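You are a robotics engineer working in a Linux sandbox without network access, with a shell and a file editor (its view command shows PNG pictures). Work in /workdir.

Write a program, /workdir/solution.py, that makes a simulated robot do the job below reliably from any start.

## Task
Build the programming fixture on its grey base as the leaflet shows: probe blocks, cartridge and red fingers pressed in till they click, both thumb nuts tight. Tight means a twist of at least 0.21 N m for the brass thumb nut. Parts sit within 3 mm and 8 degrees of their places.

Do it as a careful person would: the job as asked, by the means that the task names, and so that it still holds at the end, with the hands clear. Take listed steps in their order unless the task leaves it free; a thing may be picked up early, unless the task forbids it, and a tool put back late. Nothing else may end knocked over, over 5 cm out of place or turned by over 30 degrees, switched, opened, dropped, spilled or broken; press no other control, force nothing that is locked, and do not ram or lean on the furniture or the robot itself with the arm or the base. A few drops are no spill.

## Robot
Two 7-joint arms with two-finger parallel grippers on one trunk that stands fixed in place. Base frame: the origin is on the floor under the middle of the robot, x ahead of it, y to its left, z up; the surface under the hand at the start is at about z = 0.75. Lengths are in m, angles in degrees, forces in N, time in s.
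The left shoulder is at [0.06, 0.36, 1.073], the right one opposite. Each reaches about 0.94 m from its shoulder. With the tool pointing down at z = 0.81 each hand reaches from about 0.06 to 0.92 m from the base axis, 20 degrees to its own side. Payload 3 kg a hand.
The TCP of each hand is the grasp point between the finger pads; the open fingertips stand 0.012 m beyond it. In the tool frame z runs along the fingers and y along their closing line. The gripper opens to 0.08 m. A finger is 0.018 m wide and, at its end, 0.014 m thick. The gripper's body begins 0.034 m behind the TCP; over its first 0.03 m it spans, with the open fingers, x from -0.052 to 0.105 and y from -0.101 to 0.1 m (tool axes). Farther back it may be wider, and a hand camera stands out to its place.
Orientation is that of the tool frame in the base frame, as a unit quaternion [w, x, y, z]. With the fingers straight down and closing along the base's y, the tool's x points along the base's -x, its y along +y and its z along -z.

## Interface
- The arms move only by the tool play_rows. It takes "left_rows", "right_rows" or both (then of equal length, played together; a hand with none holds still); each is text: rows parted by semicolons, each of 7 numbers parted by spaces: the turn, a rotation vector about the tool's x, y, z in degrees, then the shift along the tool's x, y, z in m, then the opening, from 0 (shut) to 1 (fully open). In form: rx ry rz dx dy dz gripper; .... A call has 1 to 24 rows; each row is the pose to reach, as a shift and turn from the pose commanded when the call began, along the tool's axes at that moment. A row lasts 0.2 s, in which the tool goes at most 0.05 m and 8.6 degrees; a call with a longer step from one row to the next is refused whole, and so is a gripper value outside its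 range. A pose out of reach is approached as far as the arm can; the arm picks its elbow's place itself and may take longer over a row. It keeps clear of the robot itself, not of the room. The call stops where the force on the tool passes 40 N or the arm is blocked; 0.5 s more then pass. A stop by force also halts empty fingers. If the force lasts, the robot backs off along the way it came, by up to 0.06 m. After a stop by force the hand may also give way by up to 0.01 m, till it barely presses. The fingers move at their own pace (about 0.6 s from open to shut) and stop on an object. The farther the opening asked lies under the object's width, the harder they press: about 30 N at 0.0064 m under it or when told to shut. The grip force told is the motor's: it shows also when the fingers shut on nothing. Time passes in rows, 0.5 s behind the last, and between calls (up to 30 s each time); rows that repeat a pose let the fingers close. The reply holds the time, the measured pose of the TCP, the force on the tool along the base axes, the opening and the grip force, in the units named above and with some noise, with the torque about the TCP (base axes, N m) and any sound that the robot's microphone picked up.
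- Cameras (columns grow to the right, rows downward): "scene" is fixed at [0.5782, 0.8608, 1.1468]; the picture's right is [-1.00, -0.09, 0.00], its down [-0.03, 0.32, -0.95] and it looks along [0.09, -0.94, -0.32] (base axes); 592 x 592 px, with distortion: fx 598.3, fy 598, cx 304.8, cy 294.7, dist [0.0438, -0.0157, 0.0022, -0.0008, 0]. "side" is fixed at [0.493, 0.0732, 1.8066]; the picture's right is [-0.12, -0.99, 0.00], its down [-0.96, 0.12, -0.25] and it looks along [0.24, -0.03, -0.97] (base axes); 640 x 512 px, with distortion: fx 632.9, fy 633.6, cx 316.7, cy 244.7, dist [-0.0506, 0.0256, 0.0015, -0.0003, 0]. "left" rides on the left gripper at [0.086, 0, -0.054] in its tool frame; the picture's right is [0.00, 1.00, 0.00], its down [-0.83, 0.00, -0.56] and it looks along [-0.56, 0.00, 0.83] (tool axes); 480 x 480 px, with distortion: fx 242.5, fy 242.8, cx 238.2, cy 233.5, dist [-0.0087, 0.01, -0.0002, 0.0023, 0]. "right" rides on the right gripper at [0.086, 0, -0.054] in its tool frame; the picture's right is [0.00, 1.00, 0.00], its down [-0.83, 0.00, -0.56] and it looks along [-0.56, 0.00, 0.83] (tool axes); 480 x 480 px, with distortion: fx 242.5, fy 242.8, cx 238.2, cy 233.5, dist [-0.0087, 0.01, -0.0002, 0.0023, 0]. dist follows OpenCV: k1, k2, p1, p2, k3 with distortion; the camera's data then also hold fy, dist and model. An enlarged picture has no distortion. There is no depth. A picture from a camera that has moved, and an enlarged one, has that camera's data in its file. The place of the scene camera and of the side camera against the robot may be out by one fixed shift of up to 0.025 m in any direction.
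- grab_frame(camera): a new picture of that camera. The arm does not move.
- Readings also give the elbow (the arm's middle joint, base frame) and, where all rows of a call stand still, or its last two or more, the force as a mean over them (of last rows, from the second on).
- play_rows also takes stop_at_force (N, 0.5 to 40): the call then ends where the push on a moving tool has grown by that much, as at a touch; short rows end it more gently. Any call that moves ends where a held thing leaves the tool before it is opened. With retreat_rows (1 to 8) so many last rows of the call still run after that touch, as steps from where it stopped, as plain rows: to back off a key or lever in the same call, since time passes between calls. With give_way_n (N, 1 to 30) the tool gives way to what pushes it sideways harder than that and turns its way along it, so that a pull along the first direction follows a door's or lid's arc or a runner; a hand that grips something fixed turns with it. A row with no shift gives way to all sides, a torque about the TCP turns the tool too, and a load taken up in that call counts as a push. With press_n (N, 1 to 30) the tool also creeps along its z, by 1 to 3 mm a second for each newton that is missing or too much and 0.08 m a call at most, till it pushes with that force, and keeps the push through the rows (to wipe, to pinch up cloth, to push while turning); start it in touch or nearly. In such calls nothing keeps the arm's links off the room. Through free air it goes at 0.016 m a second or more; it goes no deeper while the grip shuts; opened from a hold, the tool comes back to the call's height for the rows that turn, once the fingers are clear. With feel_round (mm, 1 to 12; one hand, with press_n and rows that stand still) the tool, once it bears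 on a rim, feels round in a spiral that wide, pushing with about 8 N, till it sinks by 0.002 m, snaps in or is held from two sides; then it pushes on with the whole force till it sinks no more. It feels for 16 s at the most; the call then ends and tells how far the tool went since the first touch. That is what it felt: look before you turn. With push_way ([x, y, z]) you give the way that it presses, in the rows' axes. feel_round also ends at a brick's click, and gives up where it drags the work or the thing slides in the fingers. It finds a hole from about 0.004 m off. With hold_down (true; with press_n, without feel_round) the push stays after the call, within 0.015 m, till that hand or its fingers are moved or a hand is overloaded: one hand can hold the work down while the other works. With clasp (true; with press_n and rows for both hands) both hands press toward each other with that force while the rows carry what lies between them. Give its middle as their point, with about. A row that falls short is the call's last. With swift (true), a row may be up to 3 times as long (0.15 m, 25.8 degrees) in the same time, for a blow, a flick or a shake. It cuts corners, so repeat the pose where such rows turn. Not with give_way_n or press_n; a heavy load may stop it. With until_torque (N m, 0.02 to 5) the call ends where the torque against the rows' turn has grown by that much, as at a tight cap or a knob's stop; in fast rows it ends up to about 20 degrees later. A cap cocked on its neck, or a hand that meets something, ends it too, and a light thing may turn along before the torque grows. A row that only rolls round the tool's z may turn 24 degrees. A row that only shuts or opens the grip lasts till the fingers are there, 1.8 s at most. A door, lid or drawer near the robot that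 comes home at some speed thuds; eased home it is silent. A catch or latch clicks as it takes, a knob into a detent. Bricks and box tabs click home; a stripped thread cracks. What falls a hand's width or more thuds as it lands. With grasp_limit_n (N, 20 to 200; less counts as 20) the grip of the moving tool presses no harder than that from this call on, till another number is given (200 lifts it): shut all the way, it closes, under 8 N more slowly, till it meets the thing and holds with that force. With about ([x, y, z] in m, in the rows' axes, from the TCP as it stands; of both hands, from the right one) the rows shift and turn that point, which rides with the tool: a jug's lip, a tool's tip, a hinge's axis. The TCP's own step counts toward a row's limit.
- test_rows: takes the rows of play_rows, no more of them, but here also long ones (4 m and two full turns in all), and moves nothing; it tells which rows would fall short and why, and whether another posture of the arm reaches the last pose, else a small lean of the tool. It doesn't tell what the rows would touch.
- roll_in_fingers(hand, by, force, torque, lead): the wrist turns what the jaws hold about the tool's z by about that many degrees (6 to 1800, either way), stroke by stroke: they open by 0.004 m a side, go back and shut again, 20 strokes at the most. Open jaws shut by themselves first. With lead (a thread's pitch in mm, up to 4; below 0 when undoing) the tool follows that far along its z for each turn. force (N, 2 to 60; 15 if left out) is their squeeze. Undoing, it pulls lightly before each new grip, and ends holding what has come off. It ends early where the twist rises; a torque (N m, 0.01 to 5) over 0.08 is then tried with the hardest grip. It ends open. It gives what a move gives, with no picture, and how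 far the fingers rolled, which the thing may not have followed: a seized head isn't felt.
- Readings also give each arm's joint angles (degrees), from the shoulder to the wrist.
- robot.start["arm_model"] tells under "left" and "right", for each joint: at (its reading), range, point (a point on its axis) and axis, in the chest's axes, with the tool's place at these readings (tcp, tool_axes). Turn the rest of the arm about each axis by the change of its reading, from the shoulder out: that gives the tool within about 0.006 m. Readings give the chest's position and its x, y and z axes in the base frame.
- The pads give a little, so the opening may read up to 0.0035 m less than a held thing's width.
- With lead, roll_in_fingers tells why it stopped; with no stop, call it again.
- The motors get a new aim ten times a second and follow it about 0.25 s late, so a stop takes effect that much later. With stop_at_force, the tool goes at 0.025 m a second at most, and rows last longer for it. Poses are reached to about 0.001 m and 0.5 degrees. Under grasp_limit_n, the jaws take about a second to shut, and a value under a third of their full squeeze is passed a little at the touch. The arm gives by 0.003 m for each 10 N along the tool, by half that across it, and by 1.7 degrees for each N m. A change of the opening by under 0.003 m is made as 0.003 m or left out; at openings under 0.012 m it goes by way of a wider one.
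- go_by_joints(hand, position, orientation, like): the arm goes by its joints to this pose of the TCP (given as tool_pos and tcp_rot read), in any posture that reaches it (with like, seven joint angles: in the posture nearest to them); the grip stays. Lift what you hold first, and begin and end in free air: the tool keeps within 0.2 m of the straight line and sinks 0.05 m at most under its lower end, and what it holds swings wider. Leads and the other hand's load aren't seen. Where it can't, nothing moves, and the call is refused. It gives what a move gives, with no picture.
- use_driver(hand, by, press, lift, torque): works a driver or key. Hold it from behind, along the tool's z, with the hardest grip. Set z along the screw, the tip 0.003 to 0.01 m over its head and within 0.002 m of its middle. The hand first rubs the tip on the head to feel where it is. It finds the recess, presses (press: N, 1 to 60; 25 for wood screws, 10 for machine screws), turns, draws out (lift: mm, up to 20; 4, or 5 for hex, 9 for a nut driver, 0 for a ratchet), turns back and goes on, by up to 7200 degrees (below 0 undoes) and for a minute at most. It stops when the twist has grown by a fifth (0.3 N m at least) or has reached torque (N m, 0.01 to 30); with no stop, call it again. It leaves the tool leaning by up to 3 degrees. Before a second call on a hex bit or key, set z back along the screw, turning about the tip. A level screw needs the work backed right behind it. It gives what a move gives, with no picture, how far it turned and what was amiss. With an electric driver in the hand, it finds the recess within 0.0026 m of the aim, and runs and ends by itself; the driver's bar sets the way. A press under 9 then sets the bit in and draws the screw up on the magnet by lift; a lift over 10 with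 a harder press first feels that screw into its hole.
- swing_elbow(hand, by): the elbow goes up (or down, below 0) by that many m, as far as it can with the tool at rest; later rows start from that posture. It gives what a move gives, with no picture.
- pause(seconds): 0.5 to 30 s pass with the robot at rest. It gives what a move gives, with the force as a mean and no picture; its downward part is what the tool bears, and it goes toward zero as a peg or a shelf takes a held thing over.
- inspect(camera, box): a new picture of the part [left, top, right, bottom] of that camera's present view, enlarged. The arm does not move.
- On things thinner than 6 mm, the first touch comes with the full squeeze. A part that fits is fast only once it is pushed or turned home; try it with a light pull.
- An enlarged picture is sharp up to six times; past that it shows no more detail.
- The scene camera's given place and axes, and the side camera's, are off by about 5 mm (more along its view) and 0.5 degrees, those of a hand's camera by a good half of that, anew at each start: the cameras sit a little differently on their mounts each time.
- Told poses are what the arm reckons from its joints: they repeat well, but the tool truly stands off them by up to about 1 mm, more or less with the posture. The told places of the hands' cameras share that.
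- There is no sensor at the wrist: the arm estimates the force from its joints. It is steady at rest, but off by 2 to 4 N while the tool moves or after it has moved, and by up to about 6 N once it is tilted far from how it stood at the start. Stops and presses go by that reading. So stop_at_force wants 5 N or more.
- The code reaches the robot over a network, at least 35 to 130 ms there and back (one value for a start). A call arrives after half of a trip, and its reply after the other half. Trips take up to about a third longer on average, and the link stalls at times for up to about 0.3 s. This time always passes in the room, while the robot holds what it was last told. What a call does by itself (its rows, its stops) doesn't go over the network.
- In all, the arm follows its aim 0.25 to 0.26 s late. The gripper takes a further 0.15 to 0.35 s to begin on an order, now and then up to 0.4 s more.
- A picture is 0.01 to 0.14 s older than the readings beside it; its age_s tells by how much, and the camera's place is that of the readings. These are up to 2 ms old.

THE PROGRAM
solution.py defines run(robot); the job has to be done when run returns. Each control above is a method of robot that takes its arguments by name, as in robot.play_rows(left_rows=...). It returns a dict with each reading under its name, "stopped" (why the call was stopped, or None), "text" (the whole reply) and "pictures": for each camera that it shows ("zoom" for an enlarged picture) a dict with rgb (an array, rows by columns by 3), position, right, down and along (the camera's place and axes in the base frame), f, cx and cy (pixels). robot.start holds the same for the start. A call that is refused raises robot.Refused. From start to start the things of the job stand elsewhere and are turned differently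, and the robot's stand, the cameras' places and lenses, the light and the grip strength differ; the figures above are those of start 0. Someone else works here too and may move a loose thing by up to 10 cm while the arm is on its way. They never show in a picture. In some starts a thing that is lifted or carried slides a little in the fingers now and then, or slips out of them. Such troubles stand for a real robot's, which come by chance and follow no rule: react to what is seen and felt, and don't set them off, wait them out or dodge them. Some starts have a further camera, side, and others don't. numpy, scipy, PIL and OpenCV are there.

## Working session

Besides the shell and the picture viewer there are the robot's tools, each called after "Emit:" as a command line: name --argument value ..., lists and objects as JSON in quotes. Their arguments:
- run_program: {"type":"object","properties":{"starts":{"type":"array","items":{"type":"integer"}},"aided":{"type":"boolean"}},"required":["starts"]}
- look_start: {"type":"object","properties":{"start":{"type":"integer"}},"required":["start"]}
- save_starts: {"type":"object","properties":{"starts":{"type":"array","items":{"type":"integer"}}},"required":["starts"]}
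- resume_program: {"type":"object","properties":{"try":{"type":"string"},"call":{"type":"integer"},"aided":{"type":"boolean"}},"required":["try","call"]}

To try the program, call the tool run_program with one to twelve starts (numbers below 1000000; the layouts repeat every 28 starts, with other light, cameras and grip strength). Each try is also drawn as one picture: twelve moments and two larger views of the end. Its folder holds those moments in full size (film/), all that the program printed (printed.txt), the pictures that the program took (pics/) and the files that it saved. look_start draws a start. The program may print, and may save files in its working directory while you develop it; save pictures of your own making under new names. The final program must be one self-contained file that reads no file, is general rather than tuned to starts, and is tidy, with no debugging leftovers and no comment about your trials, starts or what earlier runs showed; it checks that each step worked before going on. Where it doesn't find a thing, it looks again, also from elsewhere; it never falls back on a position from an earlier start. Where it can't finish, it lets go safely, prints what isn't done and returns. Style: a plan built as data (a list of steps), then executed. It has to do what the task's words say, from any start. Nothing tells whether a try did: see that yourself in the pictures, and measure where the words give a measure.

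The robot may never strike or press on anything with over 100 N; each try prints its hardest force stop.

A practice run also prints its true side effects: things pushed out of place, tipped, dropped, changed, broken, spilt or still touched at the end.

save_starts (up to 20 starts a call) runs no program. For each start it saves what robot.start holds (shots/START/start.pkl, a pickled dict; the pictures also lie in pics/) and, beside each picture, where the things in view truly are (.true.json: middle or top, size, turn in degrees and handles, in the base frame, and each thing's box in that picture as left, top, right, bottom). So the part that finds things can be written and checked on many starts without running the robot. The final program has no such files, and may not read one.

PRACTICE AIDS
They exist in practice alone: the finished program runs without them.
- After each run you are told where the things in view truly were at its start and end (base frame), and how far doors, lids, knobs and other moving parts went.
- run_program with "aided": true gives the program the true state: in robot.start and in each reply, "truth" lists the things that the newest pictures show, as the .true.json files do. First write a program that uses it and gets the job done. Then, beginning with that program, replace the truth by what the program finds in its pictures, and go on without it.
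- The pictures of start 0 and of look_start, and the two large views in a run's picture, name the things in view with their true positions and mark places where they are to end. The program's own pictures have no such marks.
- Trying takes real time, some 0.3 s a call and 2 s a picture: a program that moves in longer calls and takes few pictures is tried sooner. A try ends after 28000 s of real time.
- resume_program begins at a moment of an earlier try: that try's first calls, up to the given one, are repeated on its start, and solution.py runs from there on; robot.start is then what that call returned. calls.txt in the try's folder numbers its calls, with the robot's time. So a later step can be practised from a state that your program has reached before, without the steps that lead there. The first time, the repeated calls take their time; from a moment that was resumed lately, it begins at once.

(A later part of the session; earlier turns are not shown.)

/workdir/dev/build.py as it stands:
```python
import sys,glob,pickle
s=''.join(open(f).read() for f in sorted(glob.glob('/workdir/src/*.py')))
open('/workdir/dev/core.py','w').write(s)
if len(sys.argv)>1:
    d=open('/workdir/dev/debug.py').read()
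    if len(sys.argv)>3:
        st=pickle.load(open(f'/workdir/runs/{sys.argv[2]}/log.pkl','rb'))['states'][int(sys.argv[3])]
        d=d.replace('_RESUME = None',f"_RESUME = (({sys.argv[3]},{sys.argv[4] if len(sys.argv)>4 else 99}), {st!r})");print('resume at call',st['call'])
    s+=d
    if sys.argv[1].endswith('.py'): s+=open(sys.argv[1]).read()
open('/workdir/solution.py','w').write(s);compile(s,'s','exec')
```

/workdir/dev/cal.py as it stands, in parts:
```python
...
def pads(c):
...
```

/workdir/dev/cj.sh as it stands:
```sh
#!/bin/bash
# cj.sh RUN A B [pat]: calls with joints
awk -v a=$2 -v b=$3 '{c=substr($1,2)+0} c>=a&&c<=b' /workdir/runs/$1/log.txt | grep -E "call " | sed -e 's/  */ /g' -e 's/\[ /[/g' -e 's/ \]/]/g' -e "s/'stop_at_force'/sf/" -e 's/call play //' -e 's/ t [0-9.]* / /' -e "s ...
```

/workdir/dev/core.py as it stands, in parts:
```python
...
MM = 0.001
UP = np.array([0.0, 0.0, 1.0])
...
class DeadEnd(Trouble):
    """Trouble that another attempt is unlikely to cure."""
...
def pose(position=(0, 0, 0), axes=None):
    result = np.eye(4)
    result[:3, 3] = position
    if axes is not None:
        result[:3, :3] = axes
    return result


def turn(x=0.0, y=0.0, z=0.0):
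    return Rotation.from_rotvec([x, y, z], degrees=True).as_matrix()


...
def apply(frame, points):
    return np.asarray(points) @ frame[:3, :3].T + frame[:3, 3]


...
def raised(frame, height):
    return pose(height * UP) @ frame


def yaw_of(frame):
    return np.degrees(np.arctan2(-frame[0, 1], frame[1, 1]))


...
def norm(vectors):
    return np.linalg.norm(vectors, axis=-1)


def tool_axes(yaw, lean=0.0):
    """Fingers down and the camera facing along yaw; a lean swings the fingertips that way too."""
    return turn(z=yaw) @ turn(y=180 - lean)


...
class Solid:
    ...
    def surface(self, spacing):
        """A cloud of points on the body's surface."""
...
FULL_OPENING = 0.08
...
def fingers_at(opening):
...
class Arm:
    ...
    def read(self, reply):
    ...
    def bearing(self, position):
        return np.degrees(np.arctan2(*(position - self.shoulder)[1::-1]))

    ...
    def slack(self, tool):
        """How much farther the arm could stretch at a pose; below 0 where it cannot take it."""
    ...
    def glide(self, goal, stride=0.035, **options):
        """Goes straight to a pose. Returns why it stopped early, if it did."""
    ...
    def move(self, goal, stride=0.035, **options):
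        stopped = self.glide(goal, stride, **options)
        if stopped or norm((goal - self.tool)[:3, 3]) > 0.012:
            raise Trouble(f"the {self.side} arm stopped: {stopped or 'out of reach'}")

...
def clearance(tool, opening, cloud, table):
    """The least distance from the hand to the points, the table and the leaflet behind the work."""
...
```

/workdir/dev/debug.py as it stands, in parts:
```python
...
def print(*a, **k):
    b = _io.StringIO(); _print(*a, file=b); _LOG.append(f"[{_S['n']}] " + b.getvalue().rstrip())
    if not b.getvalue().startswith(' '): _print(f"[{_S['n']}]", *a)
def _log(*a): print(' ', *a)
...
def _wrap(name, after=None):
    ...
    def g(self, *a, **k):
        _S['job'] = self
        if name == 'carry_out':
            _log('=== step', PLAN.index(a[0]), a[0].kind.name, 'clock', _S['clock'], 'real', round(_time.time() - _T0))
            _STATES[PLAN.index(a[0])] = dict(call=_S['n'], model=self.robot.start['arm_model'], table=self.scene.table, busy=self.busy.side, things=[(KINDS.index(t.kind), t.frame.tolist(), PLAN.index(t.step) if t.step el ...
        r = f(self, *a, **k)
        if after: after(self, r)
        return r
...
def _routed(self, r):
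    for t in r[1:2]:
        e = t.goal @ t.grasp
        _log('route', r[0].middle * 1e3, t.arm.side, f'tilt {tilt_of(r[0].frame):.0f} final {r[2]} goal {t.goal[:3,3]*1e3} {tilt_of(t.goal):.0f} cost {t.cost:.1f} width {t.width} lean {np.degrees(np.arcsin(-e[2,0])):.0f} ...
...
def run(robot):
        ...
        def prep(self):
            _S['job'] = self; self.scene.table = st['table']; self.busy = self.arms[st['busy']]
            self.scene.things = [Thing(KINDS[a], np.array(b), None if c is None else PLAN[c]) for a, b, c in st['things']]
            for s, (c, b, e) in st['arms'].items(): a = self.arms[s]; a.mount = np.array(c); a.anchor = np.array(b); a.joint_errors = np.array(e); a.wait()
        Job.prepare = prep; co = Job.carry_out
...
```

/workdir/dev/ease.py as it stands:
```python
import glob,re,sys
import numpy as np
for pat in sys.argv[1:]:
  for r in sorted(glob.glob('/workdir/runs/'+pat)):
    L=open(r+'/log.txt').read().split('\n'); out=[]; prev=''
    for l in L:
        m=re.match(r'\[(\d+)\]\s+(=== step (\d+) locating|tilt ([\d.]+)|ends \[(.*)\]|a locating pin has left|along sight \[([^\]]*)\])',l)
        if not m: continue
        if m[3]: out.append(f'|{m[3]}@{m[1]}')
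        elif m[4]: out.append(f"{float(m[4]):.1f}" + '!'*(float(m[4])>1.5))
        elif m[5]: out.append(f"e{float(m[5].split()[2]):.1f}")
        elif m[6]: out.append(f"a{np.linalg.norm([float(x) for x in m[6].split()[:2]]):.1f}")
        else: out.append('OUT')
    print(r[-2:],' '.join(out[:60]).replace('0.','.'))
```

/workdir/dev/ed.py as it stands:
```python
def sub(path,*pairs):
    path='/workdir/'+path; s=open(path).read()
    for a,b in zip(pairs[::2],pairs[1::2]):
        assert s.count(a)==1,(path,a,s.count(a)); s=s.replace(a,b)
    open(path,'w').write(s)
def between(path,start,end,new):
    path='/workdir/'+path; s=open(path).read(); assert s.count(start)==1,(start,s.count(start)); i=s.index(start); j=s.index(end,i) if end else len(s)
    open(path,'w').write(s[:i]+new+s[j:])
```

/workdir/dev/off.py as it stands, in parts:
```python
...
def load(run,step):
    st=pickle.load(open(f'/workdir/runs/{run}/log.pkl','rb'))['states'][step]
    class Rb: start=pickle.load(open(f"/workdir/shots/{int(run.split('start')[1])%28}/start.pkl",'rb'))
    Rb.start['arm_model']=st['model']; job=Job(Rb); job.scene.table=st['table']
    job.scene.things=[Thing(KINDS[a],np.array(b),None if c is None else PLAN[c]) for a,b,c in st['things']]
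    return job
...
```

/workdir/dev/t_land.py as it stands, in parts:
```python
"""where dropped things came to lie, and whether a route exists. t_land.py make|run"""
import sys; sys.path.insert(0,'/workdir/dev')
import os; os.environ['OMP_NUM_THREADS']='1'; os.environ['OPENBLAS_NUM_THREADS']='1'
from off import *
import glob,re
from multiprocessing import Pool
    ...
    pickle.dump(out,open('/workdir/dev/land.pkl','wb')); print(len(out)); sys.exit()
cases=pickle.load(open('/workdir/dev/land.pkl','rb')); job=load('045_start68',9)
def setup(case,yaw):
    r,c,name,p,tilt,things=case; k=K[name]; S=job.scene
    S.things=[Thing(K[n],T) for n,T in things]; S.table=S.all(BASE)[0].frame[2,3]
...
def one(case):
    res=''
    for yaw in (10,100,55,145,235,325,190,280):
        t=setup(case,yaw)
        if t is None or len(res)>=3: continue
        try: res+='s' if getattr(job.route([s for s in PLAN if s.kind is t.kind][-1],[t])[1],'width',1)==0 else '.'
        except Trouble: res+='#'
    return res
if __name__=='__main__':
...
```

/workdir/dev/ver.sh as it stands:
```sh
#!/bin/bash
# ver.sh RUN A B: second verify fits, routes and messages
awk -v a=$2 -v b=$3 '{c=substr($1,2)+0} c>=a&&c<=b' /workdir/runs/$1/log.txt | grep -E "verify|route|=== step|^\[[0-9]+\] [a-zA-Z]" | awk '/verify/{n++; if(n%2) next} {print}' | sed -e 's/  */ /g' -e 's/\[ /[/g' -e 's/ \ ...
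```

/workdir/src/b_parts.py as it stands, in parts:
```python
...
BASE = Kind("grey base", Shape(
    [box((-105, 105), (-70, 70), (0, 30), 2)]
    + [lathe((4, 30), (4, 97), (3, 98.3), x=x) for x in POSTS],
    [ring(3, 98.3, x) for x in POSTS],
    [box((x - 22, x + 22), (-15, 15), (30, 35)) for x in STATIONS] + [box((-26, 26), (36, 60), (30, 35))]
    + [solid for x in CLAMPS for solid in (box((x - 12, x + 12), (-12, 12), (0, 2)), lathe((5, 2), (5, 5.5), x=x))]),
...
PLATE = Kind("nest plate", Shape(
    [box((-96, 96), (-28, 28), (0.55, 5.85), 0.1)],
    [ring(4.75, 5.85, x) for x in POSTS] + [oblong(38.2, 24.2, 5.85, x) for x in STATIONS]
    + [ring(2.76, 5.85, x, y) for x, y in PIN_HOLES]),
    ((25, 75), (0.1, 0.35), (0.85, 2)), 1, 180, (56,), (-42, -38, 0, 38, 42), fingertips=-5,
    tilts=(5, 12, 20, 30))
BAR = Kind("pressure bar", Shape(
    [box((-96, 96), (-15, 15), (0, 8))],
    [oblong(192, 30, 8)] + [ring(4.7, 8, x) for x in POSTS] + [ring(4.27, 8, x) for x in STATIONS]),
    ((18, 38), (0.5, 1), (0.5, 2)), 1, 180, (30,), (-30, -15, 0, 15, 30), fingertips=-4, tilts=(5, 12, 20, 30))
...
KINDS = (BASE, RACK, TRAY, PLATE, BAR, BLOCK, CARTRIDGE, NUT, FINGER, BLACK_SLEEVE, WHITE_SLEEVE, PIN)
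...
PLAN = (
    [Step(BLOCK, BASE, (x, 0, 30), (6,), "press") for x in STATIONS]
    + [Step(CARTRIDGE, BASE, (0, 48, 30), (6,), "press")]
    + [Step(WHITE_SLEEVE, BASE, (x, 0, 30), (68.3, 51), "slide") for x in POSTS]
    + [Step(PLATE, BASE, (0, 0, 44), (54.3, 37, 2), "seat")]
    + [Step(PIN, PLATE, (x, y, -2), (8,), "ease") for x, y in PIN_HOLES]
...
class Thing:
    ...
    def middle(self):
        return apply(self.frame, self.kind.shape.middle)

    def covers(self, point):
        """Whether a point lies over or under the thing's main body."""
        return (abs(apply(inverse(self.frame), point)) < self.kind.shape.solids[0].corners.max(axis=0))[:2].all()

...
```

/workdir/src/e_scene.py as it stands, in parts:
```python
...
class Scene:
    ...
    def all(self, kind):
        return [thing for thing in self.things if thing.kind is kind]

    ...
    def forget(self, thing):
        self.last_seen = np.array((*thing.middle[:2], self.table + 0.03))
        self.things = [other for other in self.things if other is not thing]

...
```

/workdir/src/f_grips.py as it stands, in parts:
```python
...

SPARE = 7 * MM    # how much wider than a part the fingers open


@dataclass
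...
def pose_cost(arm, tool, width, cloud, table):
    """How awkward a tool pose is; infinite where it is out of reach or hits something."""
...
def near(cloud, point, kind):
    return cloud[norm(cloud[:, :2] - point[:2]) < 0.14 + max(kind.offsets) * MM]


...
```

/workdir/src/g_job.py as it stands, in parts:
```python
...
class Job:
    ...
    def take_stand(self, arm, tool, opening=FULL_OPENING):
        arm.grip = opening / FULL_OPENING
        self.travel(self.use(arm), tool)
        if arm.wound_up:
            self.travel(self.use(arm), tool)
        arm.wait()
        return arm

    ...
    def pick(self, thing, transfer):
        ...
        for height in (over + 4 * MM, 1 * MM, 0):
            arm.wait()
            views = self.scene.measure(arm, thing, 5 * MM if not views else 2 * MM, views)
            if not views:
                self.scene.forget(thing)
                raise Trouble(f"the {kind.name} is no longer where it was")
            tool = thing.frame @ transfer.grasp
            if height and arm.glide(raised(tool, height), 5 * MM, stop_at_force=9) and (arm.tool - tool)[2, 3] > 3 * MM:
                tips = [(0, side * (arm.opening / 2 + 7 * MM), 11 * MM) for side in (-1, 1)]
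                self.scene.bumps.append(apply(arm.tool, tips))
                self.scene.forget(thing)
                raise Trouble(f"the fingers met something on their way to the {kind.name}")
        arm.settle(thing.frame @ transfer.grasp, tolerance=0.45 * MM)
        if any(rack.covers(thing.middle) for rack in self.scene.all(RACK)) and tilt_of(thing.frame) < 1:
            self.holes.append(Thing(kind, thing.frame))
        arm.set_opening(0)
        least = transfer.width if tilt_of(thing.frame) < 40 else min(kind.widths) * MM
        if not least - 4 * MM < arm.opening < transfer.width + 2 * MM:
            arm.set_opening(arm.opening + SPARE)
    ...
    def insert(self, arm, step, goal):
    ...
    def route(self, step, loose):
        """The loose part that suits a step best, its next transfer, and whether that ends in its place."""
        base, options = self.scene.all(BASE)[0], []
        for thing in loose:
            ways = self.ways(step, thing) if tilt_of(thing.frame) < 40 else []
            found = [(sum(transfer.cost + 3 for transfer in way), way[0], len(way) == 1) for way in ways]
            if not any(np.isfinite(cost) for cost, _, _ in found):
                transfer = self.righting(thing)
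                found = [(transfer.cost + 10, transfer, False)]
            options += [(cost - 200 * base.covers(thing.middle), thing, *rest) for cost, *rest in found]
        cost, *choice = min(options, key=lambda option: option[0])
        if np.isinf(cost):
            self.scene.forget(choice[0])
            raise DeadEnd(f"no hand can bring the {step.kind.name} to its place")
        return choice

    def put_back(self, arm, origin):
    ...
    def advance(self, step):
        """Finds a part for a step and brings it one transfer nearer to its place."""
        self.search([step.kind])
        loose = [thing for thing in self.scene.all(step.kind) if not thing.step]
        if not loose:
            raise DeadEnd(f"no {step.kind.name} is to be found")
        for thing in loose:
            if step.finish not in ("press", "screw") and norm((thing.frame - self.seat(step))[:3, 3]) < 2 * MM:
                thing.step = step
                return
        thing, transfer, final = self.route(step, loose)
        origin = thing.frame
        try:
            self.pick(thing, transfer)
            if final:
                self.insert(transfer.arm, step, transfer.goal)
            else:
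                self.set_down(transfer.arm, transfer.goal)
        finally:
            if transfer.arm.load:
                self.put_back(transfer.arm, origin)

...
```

```bash
cd /workdir; cp -r src dev/src_045; cat > /tmp/e.py <<'EOF'
import sys; sys.path.insert(0,'/workdir/dev')
from ed import *
s=open('/workdir/src/f_grips.py').read()
open('/workdir/src/f_grips.py','w').write(s+'''def best_shove(arms, thing, cloud, table):
    """An arm and two poses between which a fingertip of its open hand pushes a thing out of a corner."""
    body = apply(thing.frame, thing.kind.shape.cloud)
    floor, cloud = body[:, 2].min(), near(cloud, thing.middle, PLATE)
    walls, least, best = cloud[cloud[:, 2] > floor + 3 * MM, :2], np.inf, None
    for heading, arm in itertools.product(range(0, 360, 15), arms):
        way = turn(z=heading)[0]
        track = thing.middle + np.linspace(0 * way, SHOVE * way, 6)
        room = norm(walls - track[:, None, :2]).min(axis=1, initial=0.04)
        merit = 1500 * (room[-1] - norm(track[-1] - arm.shoulder))
        if room.min() < min(room[0], 0.012) - 1.5 * MM or -merit > least:
            continue
        behind = track[0] + way * (((body - track[0]) @ way).min() - 0.015)
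        for lean, roll, finger in itertools.product(range(0, 49, 8), range(0, 360, 15), fingers_at(FULL_OPENING)[::2]):
            axes = tool_axes(arm.bearing(behind), lean) @ turn(z=roll)
            tip = finger.corners[finger.corners[:, 2] > 0] @ axes.T
            start = pose((*(behind - tip.mean(axis=0))[:2], floor + 2.5 * MM - tip[:, 2].min()), axes)
            cost = -merit
            for length, height in ((0, 0), (SHOVE, 0), (SHOVE / 2, 0), (0, 0.02), (SHOVE, 0.02)):
                if cost < least:
                    tool = pose(length * way + height * UP) @ start
                    cost += pose_cost(arm, tool, FULL_OPENING - SPARE, cloud if length else np.r_[cloud, body], table) / 5
            if cost < least:
                least, best = cost, (arm, start, pose(SHOVE * way) @ start)
    return best


''')
sub('src/f_grips.py','SPARE = 7 * MM    # how much wider than a part the fingers open\n','SPARE = 7 * MM     # how much wider than a part the fingers open\nSHOVE = 60 * MM    # how far a fingertip goes to push a fallen part into the open\n')
sub('src/g_job.py','''        """The loose part that suits a step best, its next transfer, and whether that ends in its place."""''','''        """The loose part that suits a step best, its next transfer if it has one, and whether that is its last."""''',
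'''        cost, *choice = min(options, key=lambda option: option[0])
        if np.isinf(cost):
            self.scene.forget(choice[0])
            raise DeadEnd(f"no hand can bring the {step.kind.name} to its place")
        return choice
''','''        cost, thing, transfer, final = min(options, key=lambda option: option[0])
        return thing, transfer if np.isfinite(cost) else None, final

    def shove(self, thing):
        """Pushes a fallen part that the fingers cannot get round into the open."""
        self.scene.forget(thing)
        stroke = best_shove(self.arms.values(), thing, self.scene.cloud(), self.scene.table)
        if not stroke:
            raise DeadEnd(f"no hand can get at the {thing.kind.name}")
        arm, start, end = stroke
        self.take_stand(arm, raised(start, 0.05))
        if not arm.glide(start, 5 * MM, stop_at_force=9):
            arm.glide(end, 3 * MM, stop_at_force=9)
        arm.move(raised(arm.tool, 0.05), 0.01)
''','''        origin = thing.frame
        try:''','''        if not transfer:
            return self.shove(thing)
        origin = thing.frame
        try:''')
sub('dev/debug.py','    for t in r[1:2]:\n','    if not r[1]: _log("route none", r[0].middle * 1e3)\n    for t in r[1:2] if r[1] else []:\n')
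sub('dev/t_land.py','''        try: res+='s' if getattr(job.route([s for s in PLAN if s.kind is t.kind][-1],[t])[1],'width',1)==0 else '.'
        except Trouble: res+='#'
''','''        step=[s for s in PLAN if s.kind is t.kind][-1]
        for n in range(4):
            if job.route(step,[t])[1]: res+='.123'[n]; break
            t0=time.time(); s=best_shove(job.arms.values(),t,job.scene.cloud(t),job.scene.table)
            if not s or n==3: res+='#'; break
            d=(s[2]-s[1])[:3,3]
            if len(sys.argv)>2: print((t.middle*1e3).round(),s[0].side,(d*1e3).round(),'z',s[1][:3,2],'yaw',round(yaw_of(s[1])),round(time.time()-t0))
            t.frame=pose(d*0.85)@t.frame
''','import glob,re','import glob,re,time',"job=load('045_start68',9)\n","job=load('045_start68',9)\nif len(sys.argv)>2: cases=[cases[int(i)] for i in sys.argv[2:]]\n")
EOF
python3 /tmp/e.py; python3 dev/build.py; time python3 dev/t_land.py run 3 8 22 24 25 39 67
```

```text
[ 842. -598.  762.] right [-58.  16.   0.] z [ 0.39 -0.12 -0.91] yaw -17 1
[ 793. -585.  762.] right [-58.  16.   0.] z [ 0.13 -0.04 -0.99] yaw -17 1
[787. -73. 760.] right [60.  0.  0.] z [ 0.69  0.28 -0.67] yaw -90 2
[787. -73. 760.] right [60.  0.  0.] z [ 0.69  0.28 -0.67] yaw -90 2
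[787. -73. 760.] right [60.  0.  0.] z [ 0.69  0.28 -0.67] yaw -90 2
7 expected unreachable 6.0
0 043_start38 locati [818.  81. 785.] 90 ###
1 043_start39 black  [853.  90. 762.] 0 ###
2 043_start44 thumb  [ 842. -598.  757.] 47 2..
3 043_start44 red fi [884. -60. 756.] 78 ###
4 043_start44 red fi [872. -56. 756.] 78 ###
5 044_start49 black  [887. -27. 758.] 90 ###
6 045_start68 locati [787. -73. 760.] 0 ###
real	1m6.519s
user	1m47.258s
sys	0m0.110s
```

```bash
cd /workdir; cat > /tmp/t.py <<'EOF'
import sys; sys.path.insert(0,'/workdir/dev'); sys.argv=['x','run']
from t_land import *
rng=np.random.default_rng(0)
def feas(a):
    ci,x,y=a; t=None
    for yaw in (10,100,55): t=t or setup(cases[ci],yaw)
    S=job.scene; cloud=near(S.cloud(t),np.array([x,y]),PLATE); base=S.all(BASE)[0]; floor=S.table+0.03*base.covers(np.array([x,y,0.75])); n=0; m=0
    for i in range(2500):
        arm=job.arms['left' if rng.random()<(y+0.06)/0.12 else 'right']
        axes=tool_axes(arm.bearing(np.array([x,y,0]))+rng.uniform(-80,80),rng.uniform(0,65))@turn(z=rng.uniform(0,360))
        f=fingers_at(FULL_OPENING)[2*rng.integers(2)]; tip=f.corners[f.corners[:,2]>0]@axes.T
        T=pose((*(np.array([x,y])-tip.mean(0)[:2]),floor+2.5e-3-tip[:,2].min()),axes)
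        if arm.slack(T)>4e-3 and clearance(T,FULL_OPENING,cloud,S.table)>1.6e-3: n+=1
    return n
xs=np.arange(0.93,0.79,-0.015); ys=np.arange(0.22,-0.15,-0.02)
for ci in (24,39):
    with Pool(2) as P: r=P.map(feas,[(ci,x,y) for x in xs for y in ys],4)
    print('   ',' '.join(f'{y*1e3:4.0f}' for y in ys))
    for i,x in enumerate(xs): print(round(x*1e3),' '.join(f'{v:4d}' for v in r[i*len(ys):(i+1)*len(ys)]))
EOF
time python3 /tmp/t.py
```

```text
     220  200  180  160  140  120  100   80   60   40   20    0  -20  -40  -60  -80 -100 -120 -140
930   53   34   23   12    3    1    0    0    0    0    0    0    0    0    0    0    0    0    0
915  112   76   42   21   13    5    0    0    0    0    0    0    0    0    0    0    2    8    7
900  165  138   92   63   23    8    7    0    0    0    0    0    0    0    1    3    6   21   20
885  222  172  117   87   39   24    2    1    0    0    0    0    0    0    3    8   10   10   13
870  300  201  147   93   42   10    3    0    0    0    0    0    0    1    0    6   16    3    0
855  309  212  149   99   20    2    0    0    0    0    0    0    0    0    0   13   29    0    0
840  308  239  156   92  327  213  138   54   33    8    3   10   50   85  229   21   70    0    0
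825  257  214  151   67  288  129   91   40    0    0    0    2   31   84  219   35  104    0    0
810  268  189  115   65  216   30   12    6    0    0    0    1    3   26  208   55  124  121  178
795  230  204  103   69   56    0    0    0    0    0    0    0    0    0   15   54  121  223  346
     220  200  180  160  140  120  100   80   60   40   20    0  -20  -40  -60  -80 -100 -120 -140
930   55   35   23   12    5    1    0    0    0    0    0    0    0    0    0    0    2    3    3
915  113   82   45   22   14    7    0    0    0    0    0    0    0    0    0    3    8   11   12
900  171  140   99   67   31   11    7    0    0    0    0    0    0    0    3    6    7   28   37
885  224  177  123   97   48   26    4    2    0    0    0    0    0    2    7   19   34   33   59
870  305  210  161  111   57   17    2    0    0    0    0    0    0    3   17   30   41   76   99
855  316  228  173  117   28    2    0    0    0    0    0    0    0    1    9   45   75  112  145
840  323  272  186  124  460  299  230  147   65   16   11   36  101  172  371   67  126  154  213
825  205  236  192  108  434  254  210  134    0    0    0   34   89  184  361   85  162  220  281
810  214  152  124  108  386  168   83  102    0    0    0   37   39  100  364  110  171  253  335
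795  166  141  141   94   54    0    0    0    0    0    0    0    0    0   28  110  180  280  379
real	3m4.576s
user	6m3.951s
sys	0m0.171s
```

```bash
cd /workdir; cat > /tmp/e.py <<'EOF'
import sys; sys.path.insert(0,'/workdir/dev')
from ed import *
between('src/f_grips.py','def best_shove(',None,'''def fingertip_poses(bearing):
    """Poses of the open hand in which one of its fingertips stands on the origin."""
    for yaw, lean, roll in itertools.product(range(-50, 51, 25), range(8, 57, 8), range(0, 360, 20)):
        axes = tool_axes(bearing + yaw, lean) @ turn(z=roll)
        for pad in fingers_at(FULL_OPENING)[::2]:
            tip = pad.corners[pad.corners[:, 2] > 0] @ axes.T
            yield pose(-np.r_[tip.mean(axis=0)[:2], tip[:, 2].min()], axes)


def best_shove(arm, thing, cloud, table):
    """Two tool poses between which a fingertip pushes a thing toward the arm and into the open."""
    body, starts = apply(thing.frame, thing.kind.shape.cloud), list(fingertip_poses(arm.bearing(thing.middle)))
    cloud, level = near(cloud, thing.middle, PLATE), thing.middle[2] - 2 * MM
    walls, least, best = cloud[cloud[:, 2] > body[:, 2].min() + 7 * MM, :2], np.inf, None
    for stroke, heading in itertools.product((0.06, 0.03), range(0, 360, 15)):
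        way = turn(z=heading)[0]
        track = thing.middle + np.linspace(0 * way, stroke * way, 6)
        room = norm(walls - track[:, None, :2]).min(axis=1, initial=0.04)
        worth = 3 * room - norm(track - arm.shoulder)
        if room.min() < min(room[0], 0.012) - 2 * MM or worth[-1] < worth[0] + 0.015:
            continue
        behind = (*(track[0] + way * (((body - track[0]) @ way).min() - 0.013))[:2], level)
        for start in starts:
            cost = 1000 * (worth[0] - worth[-1])
            for length, height in ((0, 0), (stroke, 0), (stroke / 2, 0), (0, 0.02), (stroke, 0.02)):
                if cost < least:
                    tool, around = pose(behind + length * way + height * UP) @ start, cloud if length else np.r_[cloud, body]
                    cost += pose_cost(arm, tool, FULL_OPENING - SPARE, around, table) / 5
            if cost < least:
                least, best = cost, [pose(behind + length * way) @ start for length in (0, stroke)]
    return best


''')
sub('src/f_grips.py','SPARE = 7 * MM     # how much wider than a part the fingers open\nSHOVE = 60 * MM    # how far a fingertip goes to push a fallen part into the open\n','SPARE = 7 * MM    # how much wider than a part the fingers open\n')
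sub('src/g_job.py','''        stroke = best_shove(self.arms.values(), thing, self.scene.cloud(), self.scene.table)
''','''        arm = min(self.arms.values(), key=lambda arm: norm(arm.shoulder - thing.middle))
        stroke = best_shove(arm, thing, self.scene.cloud(), self.scene.table)
''','arm, start, end = stroke','start, end = stroke')
sub('dev/t_land.py','s=best_shove(job.arms.values(),t,job.scene.cloud(t),job.scene.table)','arm=min(job.arms.values(), key=lambda arm: norm(arm.shoulder - t.middle)); s=best_shove(arm,t,job.scene.cloud(t),job.scene.table); s=s and [arm,*s]')
EOF
python3 /tmp/e.py; python3 dev/build.py; time python3 dev/t_land.py run 3 8 22 24 25 39 67
```

```text
[ 842. -598.  762.] right [-58.  16.   0.] z [ 0.25 -0.59 -0.77] yaw -14 1
[ 793. -585.  762.] right [-58.  16.   0.] z [ 0.12  0.08 -0.99] yaw -7 1
[787. -73. 760.] right [-60.  -0.   0.] z [ 0.24  0.7  -0.67] yaw -79 16
[787. -73. 760.] right [-60.  -0.   0.] z [ 0.24  0.7  -0.67] yaw -79 17
[787. -73. 760.] right [-60.  -0.   0.] z [ 0.24  0.7  -0.67] yaw -79 15
7 expected unreachable 5.0
0 043_start38 locati [818.  81. 785.] 90 ###
1 043_start39 black  [853.  90. 762.] 0 ###
2 043_start44 thumb  [ 842. -598.  757.] 47 2..
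3 043_start44 red fi [884. -60. 756.] 78 ###
4 043_start44 red fi [872. -56. 756.] 78 ###
5 044_start49 black  [887. -27. 758.] 90 ###
6 045_start68 locati [787. -73. 760.] 0 111
real	1m33.601s
user	2m55.288s
sys	0m0.093s
```

```bash
cd /workdir
python3 - <<'EOF'
import sys; sys.path.insert(0,'/workdir/dev')
from ed import *
sub('dev/debug.py',"dict(call=_S['n'], model=","dict(call=_S['n'], last=None if self.scene.last_seen is None else self.scene.last_seen.tolist(), holes=[(KINDS.index(t.kind), t.frame.tolist()) for t in self.holes], model=",
"            for s, (c, b, e) in st['arms']","            self.scene.last_seen = st.get('last') and np.array(st['last']); self.holes = [Thing(KINDS[a], np.array(b)) for a, b in st.get('holes', [])]\n            for s, (c, b, e) in st['arms']")
import pickle,numpy as np
st=pickle.load(open('/workdir/runs/045_start68/log.pkl','rb'))['states'][6]
holes=[(a,b) for a,b,c in st['things'] if a==11]
open('/workdir/dev/x_68.py','w').write(f"_RESUME[1].update(last=[0.79,-0.09,0.78], holes={holes!r})\n")
EOF
python3 dev/build.py dev/x_68.py 045_start68 9
```

```text
resume at call 1375
```

Emit:
resume_program --try "045_start68" --call 1375 --aided true

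```text
start 68: the program ran to its end; ended at 2352 s after 968 calls; force stops 0; side effects: none; picture: runs/046_start68/film.png
truly, at the start (base frame, m): cream nest plate middle [0.642, 0.371, 0.769], turned -94.0 degrees; orange pressure bar middle [0.747, 0.364, 0.77], turned -94.0 degrees; short white sleeve middle [0.842, 0.437, 0.761], turned -94.0 degrees; long black sleeve middle [0.839, 0.385, 0.766], turned -94.0 degrees; short white sleeve middle [0.836, 0.333, 0.761], turned -94.0 degrees; long black sleeve middle [0.832, 0.281, 0.766], turned -94.0 degrees; steel locating pin middle [0.825, -0.179, 0.782], turned -86.0 degrees; steel locating pin middle [0.828, -0.219, 0.782], turned -86.0 degrees; steel locating pin middle [0.83, -0.259, 0.782], turned -86.0 degrees; steel locating pin middle [0.833, -0.298, 0.782], turned -86.0 degrees; brown probe block middle [0.725, -0.147, 0.762], turned -75.0 degrees; red pressure finger middle [0.836, -0.338, 0.773], turned -86.0 degrees; brass thumb nut middle [0.677, -0.141, 0.757], turned -84.0 degrees; brown probe block middle [0.747, -0.287, 0.762], turned -94.0 degrees; red pressure finger middle [0.839, -0.378, 0.773], turned -86.0 degrees; brass thumb nut middle [0.588, -0.137, 0.757], turned -114.0 degrees
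truly, at the end (base frame, m): cream nest plate middle [0.77, 0.04, 0.797], turned 90.0 degrees; orange pressure bar middle [0.769, 0.04, 0.828], turned 90.0 degrees; short white sleeve middle [0.769, -0.042, 0.787], turned -125.0 degrees; long black sleeve middle [0.769, -0.042, 0.812], turned -102.0 degrees; short white sleeve middle [0.769, 0.122, 0.787], turned -115.0 degrees; long black sleeve middle [0.77, 0.122, 0.812], turned -103.0 degrees; steel locating pin middle [0.76, 0.041, 0.805], turned -164.0 degrees; steel locating pin middle [0.739, 0.033, 0.79], turned -92.0 degrees; steel locating pin middle [0.787, -0.073, 0.76], turned -101.0 degrees; steel locating pin middle [0.824, -0.054, 0.785], turned -151.0 degrees; brown probe block middle [0.77, 0.072, 0.792], turned -90.0 degrees; red pressure finger middle [0.769, 0.072, 0.825], turned -74.0 degrees; brass thumb nut middle [0.77, -0.042, 0.839], turned 152.0 degrees; brown probe block middle [0.77, 0.008, 0.792], turned -90.0 degrees; red pressure finger middle [0.769, 0.008, 0.825], turned -28.0 degrees; brass thumb nut middle [0.77, 0.122, 0.839], turned -103.0 degrees
[1401] the fingers met something on their way to the locating pin
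[1448] the fingers met something on their way to the locating pin
[1469] the fingers met something on their way to the locating pin
[1490] the fingers met something on their way to the locating pin
[1537] the fingers met something on their way to the locating pin
[1584] the fingers met something on their way to the locating pin
[1631] the fingers met something on their way to the locating pin
[1643] no hand can get at the locating pin
[1689] the fingers met something on their way to the locating pin
[1733] the fingers met something on their way to the locating pin
[2013] the thumb nut slipped out of the fingers
[2013] the right arm stopped: stopped in row 6 (right hand): the held thing left the tool; the commanded pose is now the measured one
[2339] a locating pin has left its hole
[2340] a locating pin has left its hole
[2341] a locating pin has left its hole
[2343] not done: locating pin at (23, -20, -2) mm on the nest plate
real 2151
```

```bash
cd /workdir; W=170 dev/ver.sh 046_start68 1375 1760 | grep -E "route"; dev/cj.sh 046_start68 1392 1402; cat dev/pins.py | head -20; python3 dev/pins.py 046_start68 1375 2343 | cut -c1-200 | tail -20
```

```text
[1392] route [787 -73 760] right tilt 0 final False goal [824 -178 772] 0 cost 60 width 0 lean 12 yaw 76 -> 15 slack 62 at [-1 -6 19]
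[1439] route [787 -72 760] right tilt 0 final False goal [824 -178 772] 0 cost 60 width 0 lean 24 yaw 74 -> 15 slack 92 at [-1 -6 20]
[1460] route [787 -72 760] right tilt 0 final False goal [824 -178 772] 0 cost 77 width 0 lean 6 yaw 73 -> 15 slack 44 at [-1 -6 22]
[1481] route [787 -72 759] right tilt 0 final False goal [824 -178 772] 0 cost 70 width 0 lean 24 yaw 74 -> 15 slack 92 at [-1 -6 20]
[1528] route [787 -73 760] right tilt 0 final False goal [824 -178 772] 0 cost 60 width 0 lean 12 yaw 74 -> 15 slack 62 at [-1 -6 19]
[1575] route [787 -73 760] right tilt 0 final False goal [824 -178 772] 0 cost 59 width 0 lean 12 yaw 76 -> 15 slack 62 at [-1 -6 19]
[1622] route [787 -73 760] right tilt 0 final False goal [824 -178 772] 0 cost 59 width 0 lean 12 yaw 76 -> 15 slack 62 at [-1 -6 19]
[1643] route none [787 -73 759]
[1680] route [787 -73 759] right tilt 0 final False goal [824 -178 772] 0 cost 60 width 0 lean 12 yaw 75 -> 15 slack 62 at [-1 -6 19]
[1727] route [787 -73 760] right tilt 0 final False goal [824 -178 772] 0 cost 60 width 0 lean 12 yaw 75 -> 15 slack 62 at [-1 -6 19]
[1739] route [832 280 766] left tilt 0 final True goal [770 121 800] 0 cost 0 width 0 lean 0 yaw -9 -> -20 slack 57 at [-0 -0 23]
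[1393] r 8 [785 -79 874] F [1, -0, 1] g0 j4 71 j7 -56.0
[1394] r 4 [786 -79 819] F [0, 0, 0] g0 j4 69 j7 -56.0
[1398] r 7 {sf: 9} [786 -79 790] F [-0, -0, 3] g0 j4 67 j7 -59.2
[1401] r 5 {sf: 9} [786 -79 790] F [-0, 0, 1] g0 j4 67 j7 -59 STOP
[1402] r 5 [785 -79 874] F [1, 1, 0] g0 j4 70 j7 -57.9
"""pins.py RUN A B: true pins near base per picture"""
import sys,pickle,numpy as np
L=pickle.load(open(f'/workdir/runs/{sys.argv[1]}/log.pkl','rb')); V=L['views']; last=None
for c in sorted(V):
    if int(sys.argv[2])<=c<=int(sys.argv[3]):
        t=V[c]['truth']; t=t['things'] if isinstance(t,dict) else t
        s=' '.join(f"{x['name'].split()[-1][:2]}({','.join(str(round(v*1e3)) for v in x['centre'])})t{x['tilt']}" for x in t if ('pin' in x['name'] or 'plate' in x['name']) and abs(x['centre'][1]-0.04)<0.16)
        if s!=last: print(c,s); last=s
1383 pl(771,40,797)t0 pi(751,81,802)t0 pi(751,17,802)t0 pi(787,-73,760)t0 pi(790,-1,802)t0
1883 pl(770,40,797)t0 pi(761,41,805)t90 pi(739,33,790)t180 pi(787,-73,760)t0 pi(824,-54,785)t90
1994 pl(770,40,797)t0 pi(760,41,805)t90 pi(739,33,790)t180 pi(787,-73,760)t0 pi(824,-54,785)t90
```

```bash
cd /workdir; grep -E "^\[(1398|1401|1445|1448|1466|1469|1487|1490)\].*call" runs/046_start68/log.txt | sed -e 's/  */ /g' | cut -c1-260; echo; awk '{c=substr($1,2)+0} c>=1733&&c<=1890' runs/046_start68/log.txt | grep -E "===|sits|route|height|STOP" | grep -v fit# | sed -e 's/  */ /g' | cut -c1-170
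```

```text
[1398] call play r 7 {'stop_at_force': 9} t 1213.0 [786.4 -79.3 790.6] F [-0.1, -0.9, 3.5] o 0.0159 0.5 j4 67.2 j7 -59.2
[1401] call play r 5 {'stop_at_force': 9} t 1215.3 [786.6 -79.3 790.5] F [-0.8, 0.2, 1.3] o 0.0156 0.4 j4 67.1 j7 -59.4 STOP
[1445] call play r 7 {'stop_at_force': 9} t 1249.6 [786. -80. 789.6] F [1.4, 0.0, 0.3] o 0.0162 0.1 j4 76.2 j7 -65.8
[1448] call play r 4 {'stop_at_force': 9} t 1251.9 [785.8 -80.2 789.1] F [1.7, 0.8, 0.0] o 0.0162 0.0 j4 75.5 j7 -66.9 STOP
[1466] call play r 7 {'stop_at_force': 9} t 1275.9 [786. -80. 791.6] F [-2.0, -1.3, 6.9] o 0.0168 1.2 j4 64.0 j7 -51.9
[1469] call play r 4 {'stop_at_force': 9} t 1278.2 [785.9 -80. 791.6] F [0.1, -0.6, 1.8] o 0.0165 0.0 j4 64.2 j7 -52.0 STOP
[1487] call play r 7 {'stop_at_force': 9} t 1302.4 [786.2 -79.6 789.3] F [-0.9, 1.0, 4.3] o 0.0159 0.1 j4 74.9 j7 -68.1
[1490] call play r 4 {'stop_at_force': 9} t 1304.7 [786.5 -80. 788.9] F [-0.5, -1.9, 1.9] o 0.0159 0.3 j4 74.1 j7 -69.6 STOP

[1733] call play r 7 {'stop_at_force': 9} t 1506.4 [786. -79.8 790.8] F [0.8, -0.7, 0.5] o 0.0165 0.0 j4 68.7 j7 -57.1 STOP
[1737] sits 0.87 0.63
[1738] sits 0.84 0.77
[1739] sits 0.84 0.11
[1739] === step 10 black sleeve clock 1510.5 real 1295
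[1739] route [832.62 280.76 766.01] left tilt 0 final True goal [770. 121.86 800.01] 0 cost 0.0 width 0.018000000000000002 lean 0 yaw -9 -> -20 slack 57 at [-0. -0. 23.]
[1773] height 33.2 of 33.5 nudge [0. 0. 0.] off [-0.52 0.02]
[1782] height 0.8 of 1.5 nudge [0. 0. 0.] off [0.26 0.09]
[1786] sits 0.99 0.6
[1790] sits 0.87 0.45
[1791] sits 0.91 0.69
[1792] sits 0.9 0.42
[1792] === step 11 black sleeve clock 1571.8 real 1354
[1792] route [839.12 384.68 766.01] left tilt 0 final True goal [769.99 -42.14 800.01] 0 cost 0.6 width 0.018000000000000002 lean 12 yaw -0 -> -30 slack 31 at [-0. -1.46 
[1826] height 33.9 of 33.5 nudge [0. 0. 0.] off [ 0.66 -0.06]
[1831] height 1.4 of 1.5 nudge [0. 0. 0.] off [ 0.06 -0.26]
[1835] sits 1.0 0.43
[1839] sits 0.77 0.56
[1840] sits 0.83 0.75
[1841] sits 0.86 0.52
[1841] === step 12 pressure bar clock 1626.3 real 1404
[1841] route [747.45 364.07 770.01] left tilt 0 final True goal [770. 39.86 824.01] 0 cost 1.4 width 0.03 lean 0 yaw 86 -> -90 slack 28 at [ 0. -0. 8.]
[1873] height 8.9 of 9.5 nudge [0. 0. 0.] off [0.4 0.19]
[1879] height 0.5 of -0.5 nudge [0. 0. 0.] off [ 0.45 -0.19]
[1883] sits 1.0 0.59
[1883] === step 13 thumb nut clock 1673.0 real 1454
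[1883] route [ 588.34 -137.23 757.51] left tilt 0 final True goal [770. 121.86 832.01] 0 cost 0.0 width 0.028 lean 0 yaw -39 -> -20 slack 58 at [-0. -0. 15.5]
```

```bash
cd /workdir; awk '{c=substr($1,2)+0} c>=1873&&c<=1884' runs/046_start68/log.txt | grep -E "call|fit#" | sed -e 's/  */ /g' | cut -c1-230; python3 dev/tl.py 046_start68 1865 1885 bar | tail -5;  python3 dev/tl.py 046_start68 1865 1885 plate | tail -4
```

```text
[1873] fit#499 check_load pressure bar 1 q=1.00 [770.41 40.05 836.86] yaw 89.64 tilt 0.2 d [ 0. 0. -0.] [-0. -0. -0.] true-err [ 0.41 0.05 -0.14] tilt 0
[1873] fit#500 check_load pressure bar 1 q=1.00 [770.41 40.09 836.87] yaw 89.64 tilt 0.1 d [ 0.04 0. -0.01] [-0.02 -0.04 -0. ] true-err [ 0.41 0.09 -0.13] tilt 0
[1874] call play l 1 {'stop_at_force': 12} t 1664.2 [769.9 39.7 841. ] F [0.7, 1.0, 2.6] o 0.0291 41.2 j4 57.6 j7 -51.6
[1875] call play l 1 {'stop_at_force': 12} t 1664.9 [770.2 39.9 841. ] F [0.8, 0.6, 2.4] o 0.0291 40.8 j4 56.5 j7 -51.5
[1876] call play l 1 {'stop_at_force': 12} t 1665.7 [770.1 40.2 841.4] F [0.7, 1.5, 2.2] o 0.0291 40.9 j4 57.2 j7 -51.1
[1877] call play l 1 {'stop_at_force': 12} t 1666.4 [769.9 39.8 841.7] F [0.3, 1.1, 2.4] o 0.0291 40.8 j4 57.2 j7 -51.1
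[1878] call play l 9 {'stop_at_force': 7} t 1668.8 [770.4 39.7 832.3] F [-1.3, 0.9, 1.8] o 0.0291 40.5 j4 56.9 j7 -51.2
[1879] fit#501 check_load pressure bar 1 q=1.00 [770.44 39.66 828.26] yaw 90.10 tilt 0.2 d [ 0. 0. -0.] [-0. -0. -0.01] true-err [ 0.44 -0.34 0.26] tilt 0
[1879] fit#502 check_load pressure bar 1 q=1.00 [770.44 39.69 828.25] yaw 90.09 tilt 0.2 d [0.03 0.01 0.01] [-0.01 -0.07 0.01] true-err [ 0.44 -0.31 0.25] tilt 0
[1880] call play l 3 t 1670.5 [770.3 39.7 832.3] F [-1.2, 0.9, 1.8] o 0.0363 0.1 j4 56.9 j7 -51.2
[1881] call play l 5 t 1672.0 [770.3 39.8 877.3] F [1.0, 0.5, 2.1] o 0.0363 0.1 j4 57.6 j7 -51.6
[1883] fit#503 sits pressure bar 1 q=1.00 [769.84 39.36 828. ] yaw 90.07 tilt 0.0 d [-0.15 0.47 -0.01] [ 0.01 -0. 0.08] true-err [-0.16 -0.64 0. ] tilt 0
[1884] call play l 8 t 1676.4 [ 587.5 -136.2 873.1] F [0.3, 1.0, 2.5] o 0.0363 0.1 j4 81.1 j7 21.4
1865:h(771,39,865)t0 1873:h(770,40,837)t0 1879:h(770,40,828)t0 
 R1883 [588 -137 757] left tilt 0 True goal [770 121 832] 0 cost 0 lean 0 yaw -39 -> -20  
=== step 13 thumb nut  

 R1883 [588 -137 757] left tilt 0 True goal [770 121 832] 0 cost 0 lean 0 yaw -39 -> -20  
=== step 13 thumb nut  
```

```bash
cd /workdir; grep -h " route .*final" runs/04[0-6]_*/log.txt | awk '{for(i=1;i<=NF;i++){if($i=="final")f=$(i+1); if($i=="cost")c=$(i+1); if($i=="tilt")t=$(i+1)}; print f, (t>5?"tilted":"upright"), int(c/20)*20}' | sort -k1,2 -k3n | uniq -c | tr '\n' ';' | sed 's/  */ /g'; python3 dev/ease.py '045_*' | tail -8
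```

```text
 40 False tilted 0; 53 False tilted 20; 45 False tilted 40; 4 False tilted 60; 3 False tilted 80; 3 False tilted 100; 63 False upright 0; 2 False upright 40; 7 False upright 60; 5 True tilted 0; 1 True tilted 20; 835 True upright 0; 11 True upright 40; 2 True upright 60;62 |6@406 .3 a.3 e.6 .4 |7@454 .4 a.1 e1.2 .4 |8@504 .1 a.1 e.8 .0 |9@552 .1 a.0 e.8 .0
63 |6@448 .1 a.1 e1.1 .1 |7@501 .2 a.2 e1.1 .2 |8@544 .2 a.2 e1.1 .2 |9@591 .3 a.5 e.8 .2
64 |6@393 .2 a.1 e1.2 .3 |7@558 .3 a.1 e.8 .2 |8@608 .1 a.6 e.5 .0 |9@655 .0 a.0 e1.1 .1
65 |6@409 .1 a.3 e.9 .1 |7@463 .0 a.3 e1.1 .0 |8@513 .5 a.2 e1.2 .5 |9@568 .3 a.1 e.7 .3
66 |6@408 .1 a.1 e1.3 .0 |7@460 .2 a.1 e.8 .2 |8@511 .3 a.5 e.7 .3 |9@561 .2 a.0 e.7 .2
67 |6@452 .4 a.5 e1.0 .3 |7@502 .3 a.5 e.3 .2 |8@554 .1 a.1 e1.1 .0 |9@604 .0 a.4 e.9 .1
68 |6@422 .6 a.1 e1.2 .2 |7@464 .5 a.7 e.6 .5 |8@926 .2 a.3 e1.3 .2 |9@1375
69 |6@408 .2 a.1 e.5 .1 |7@455 .1 a.1 e1.3 .1 |8@507 .3 a.5 e.8 .3 |9@556 .2 a.0 e.2 .6
```

```bash
cd /workdir; cat > /tmp/e.py <<'EOF'
import sys; sys.path.insert(0,'/workdir/dev')
from ed import *
sub('src/g_job.py','''                tips = [(0, side * (arm.opening / 2 + 7 * MM), 11 * MM) for side in (-1, 1)]
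                self.scene.bumps.append(apply(arm.tool, tips))
''','''                pads = np.vstack([pad.surface(4 * MM) for pad in fingers_at(arm.opening)[::2]])
                self.scene.bumps.append(apply(arm.tool, pads[pads[:, 2] > 11 * MM]))
''','''        self.scene.forget(thing)
        arm = min(self.arms.values(), key=lambda arm: norm(arm.shoulder - thing.middle))
''','''        self.scene.forget(thing)
        self.scene.bumps = []
        arm = min(self.arms.values(), key=lambda arm: norm(arm.shoulder - thing.middle))
''')
EOF
python3 /tmp/e.py; python3 dev/build.py dev/x_68.py 045_start68 9 9
```

```text
resume at call 1375
```

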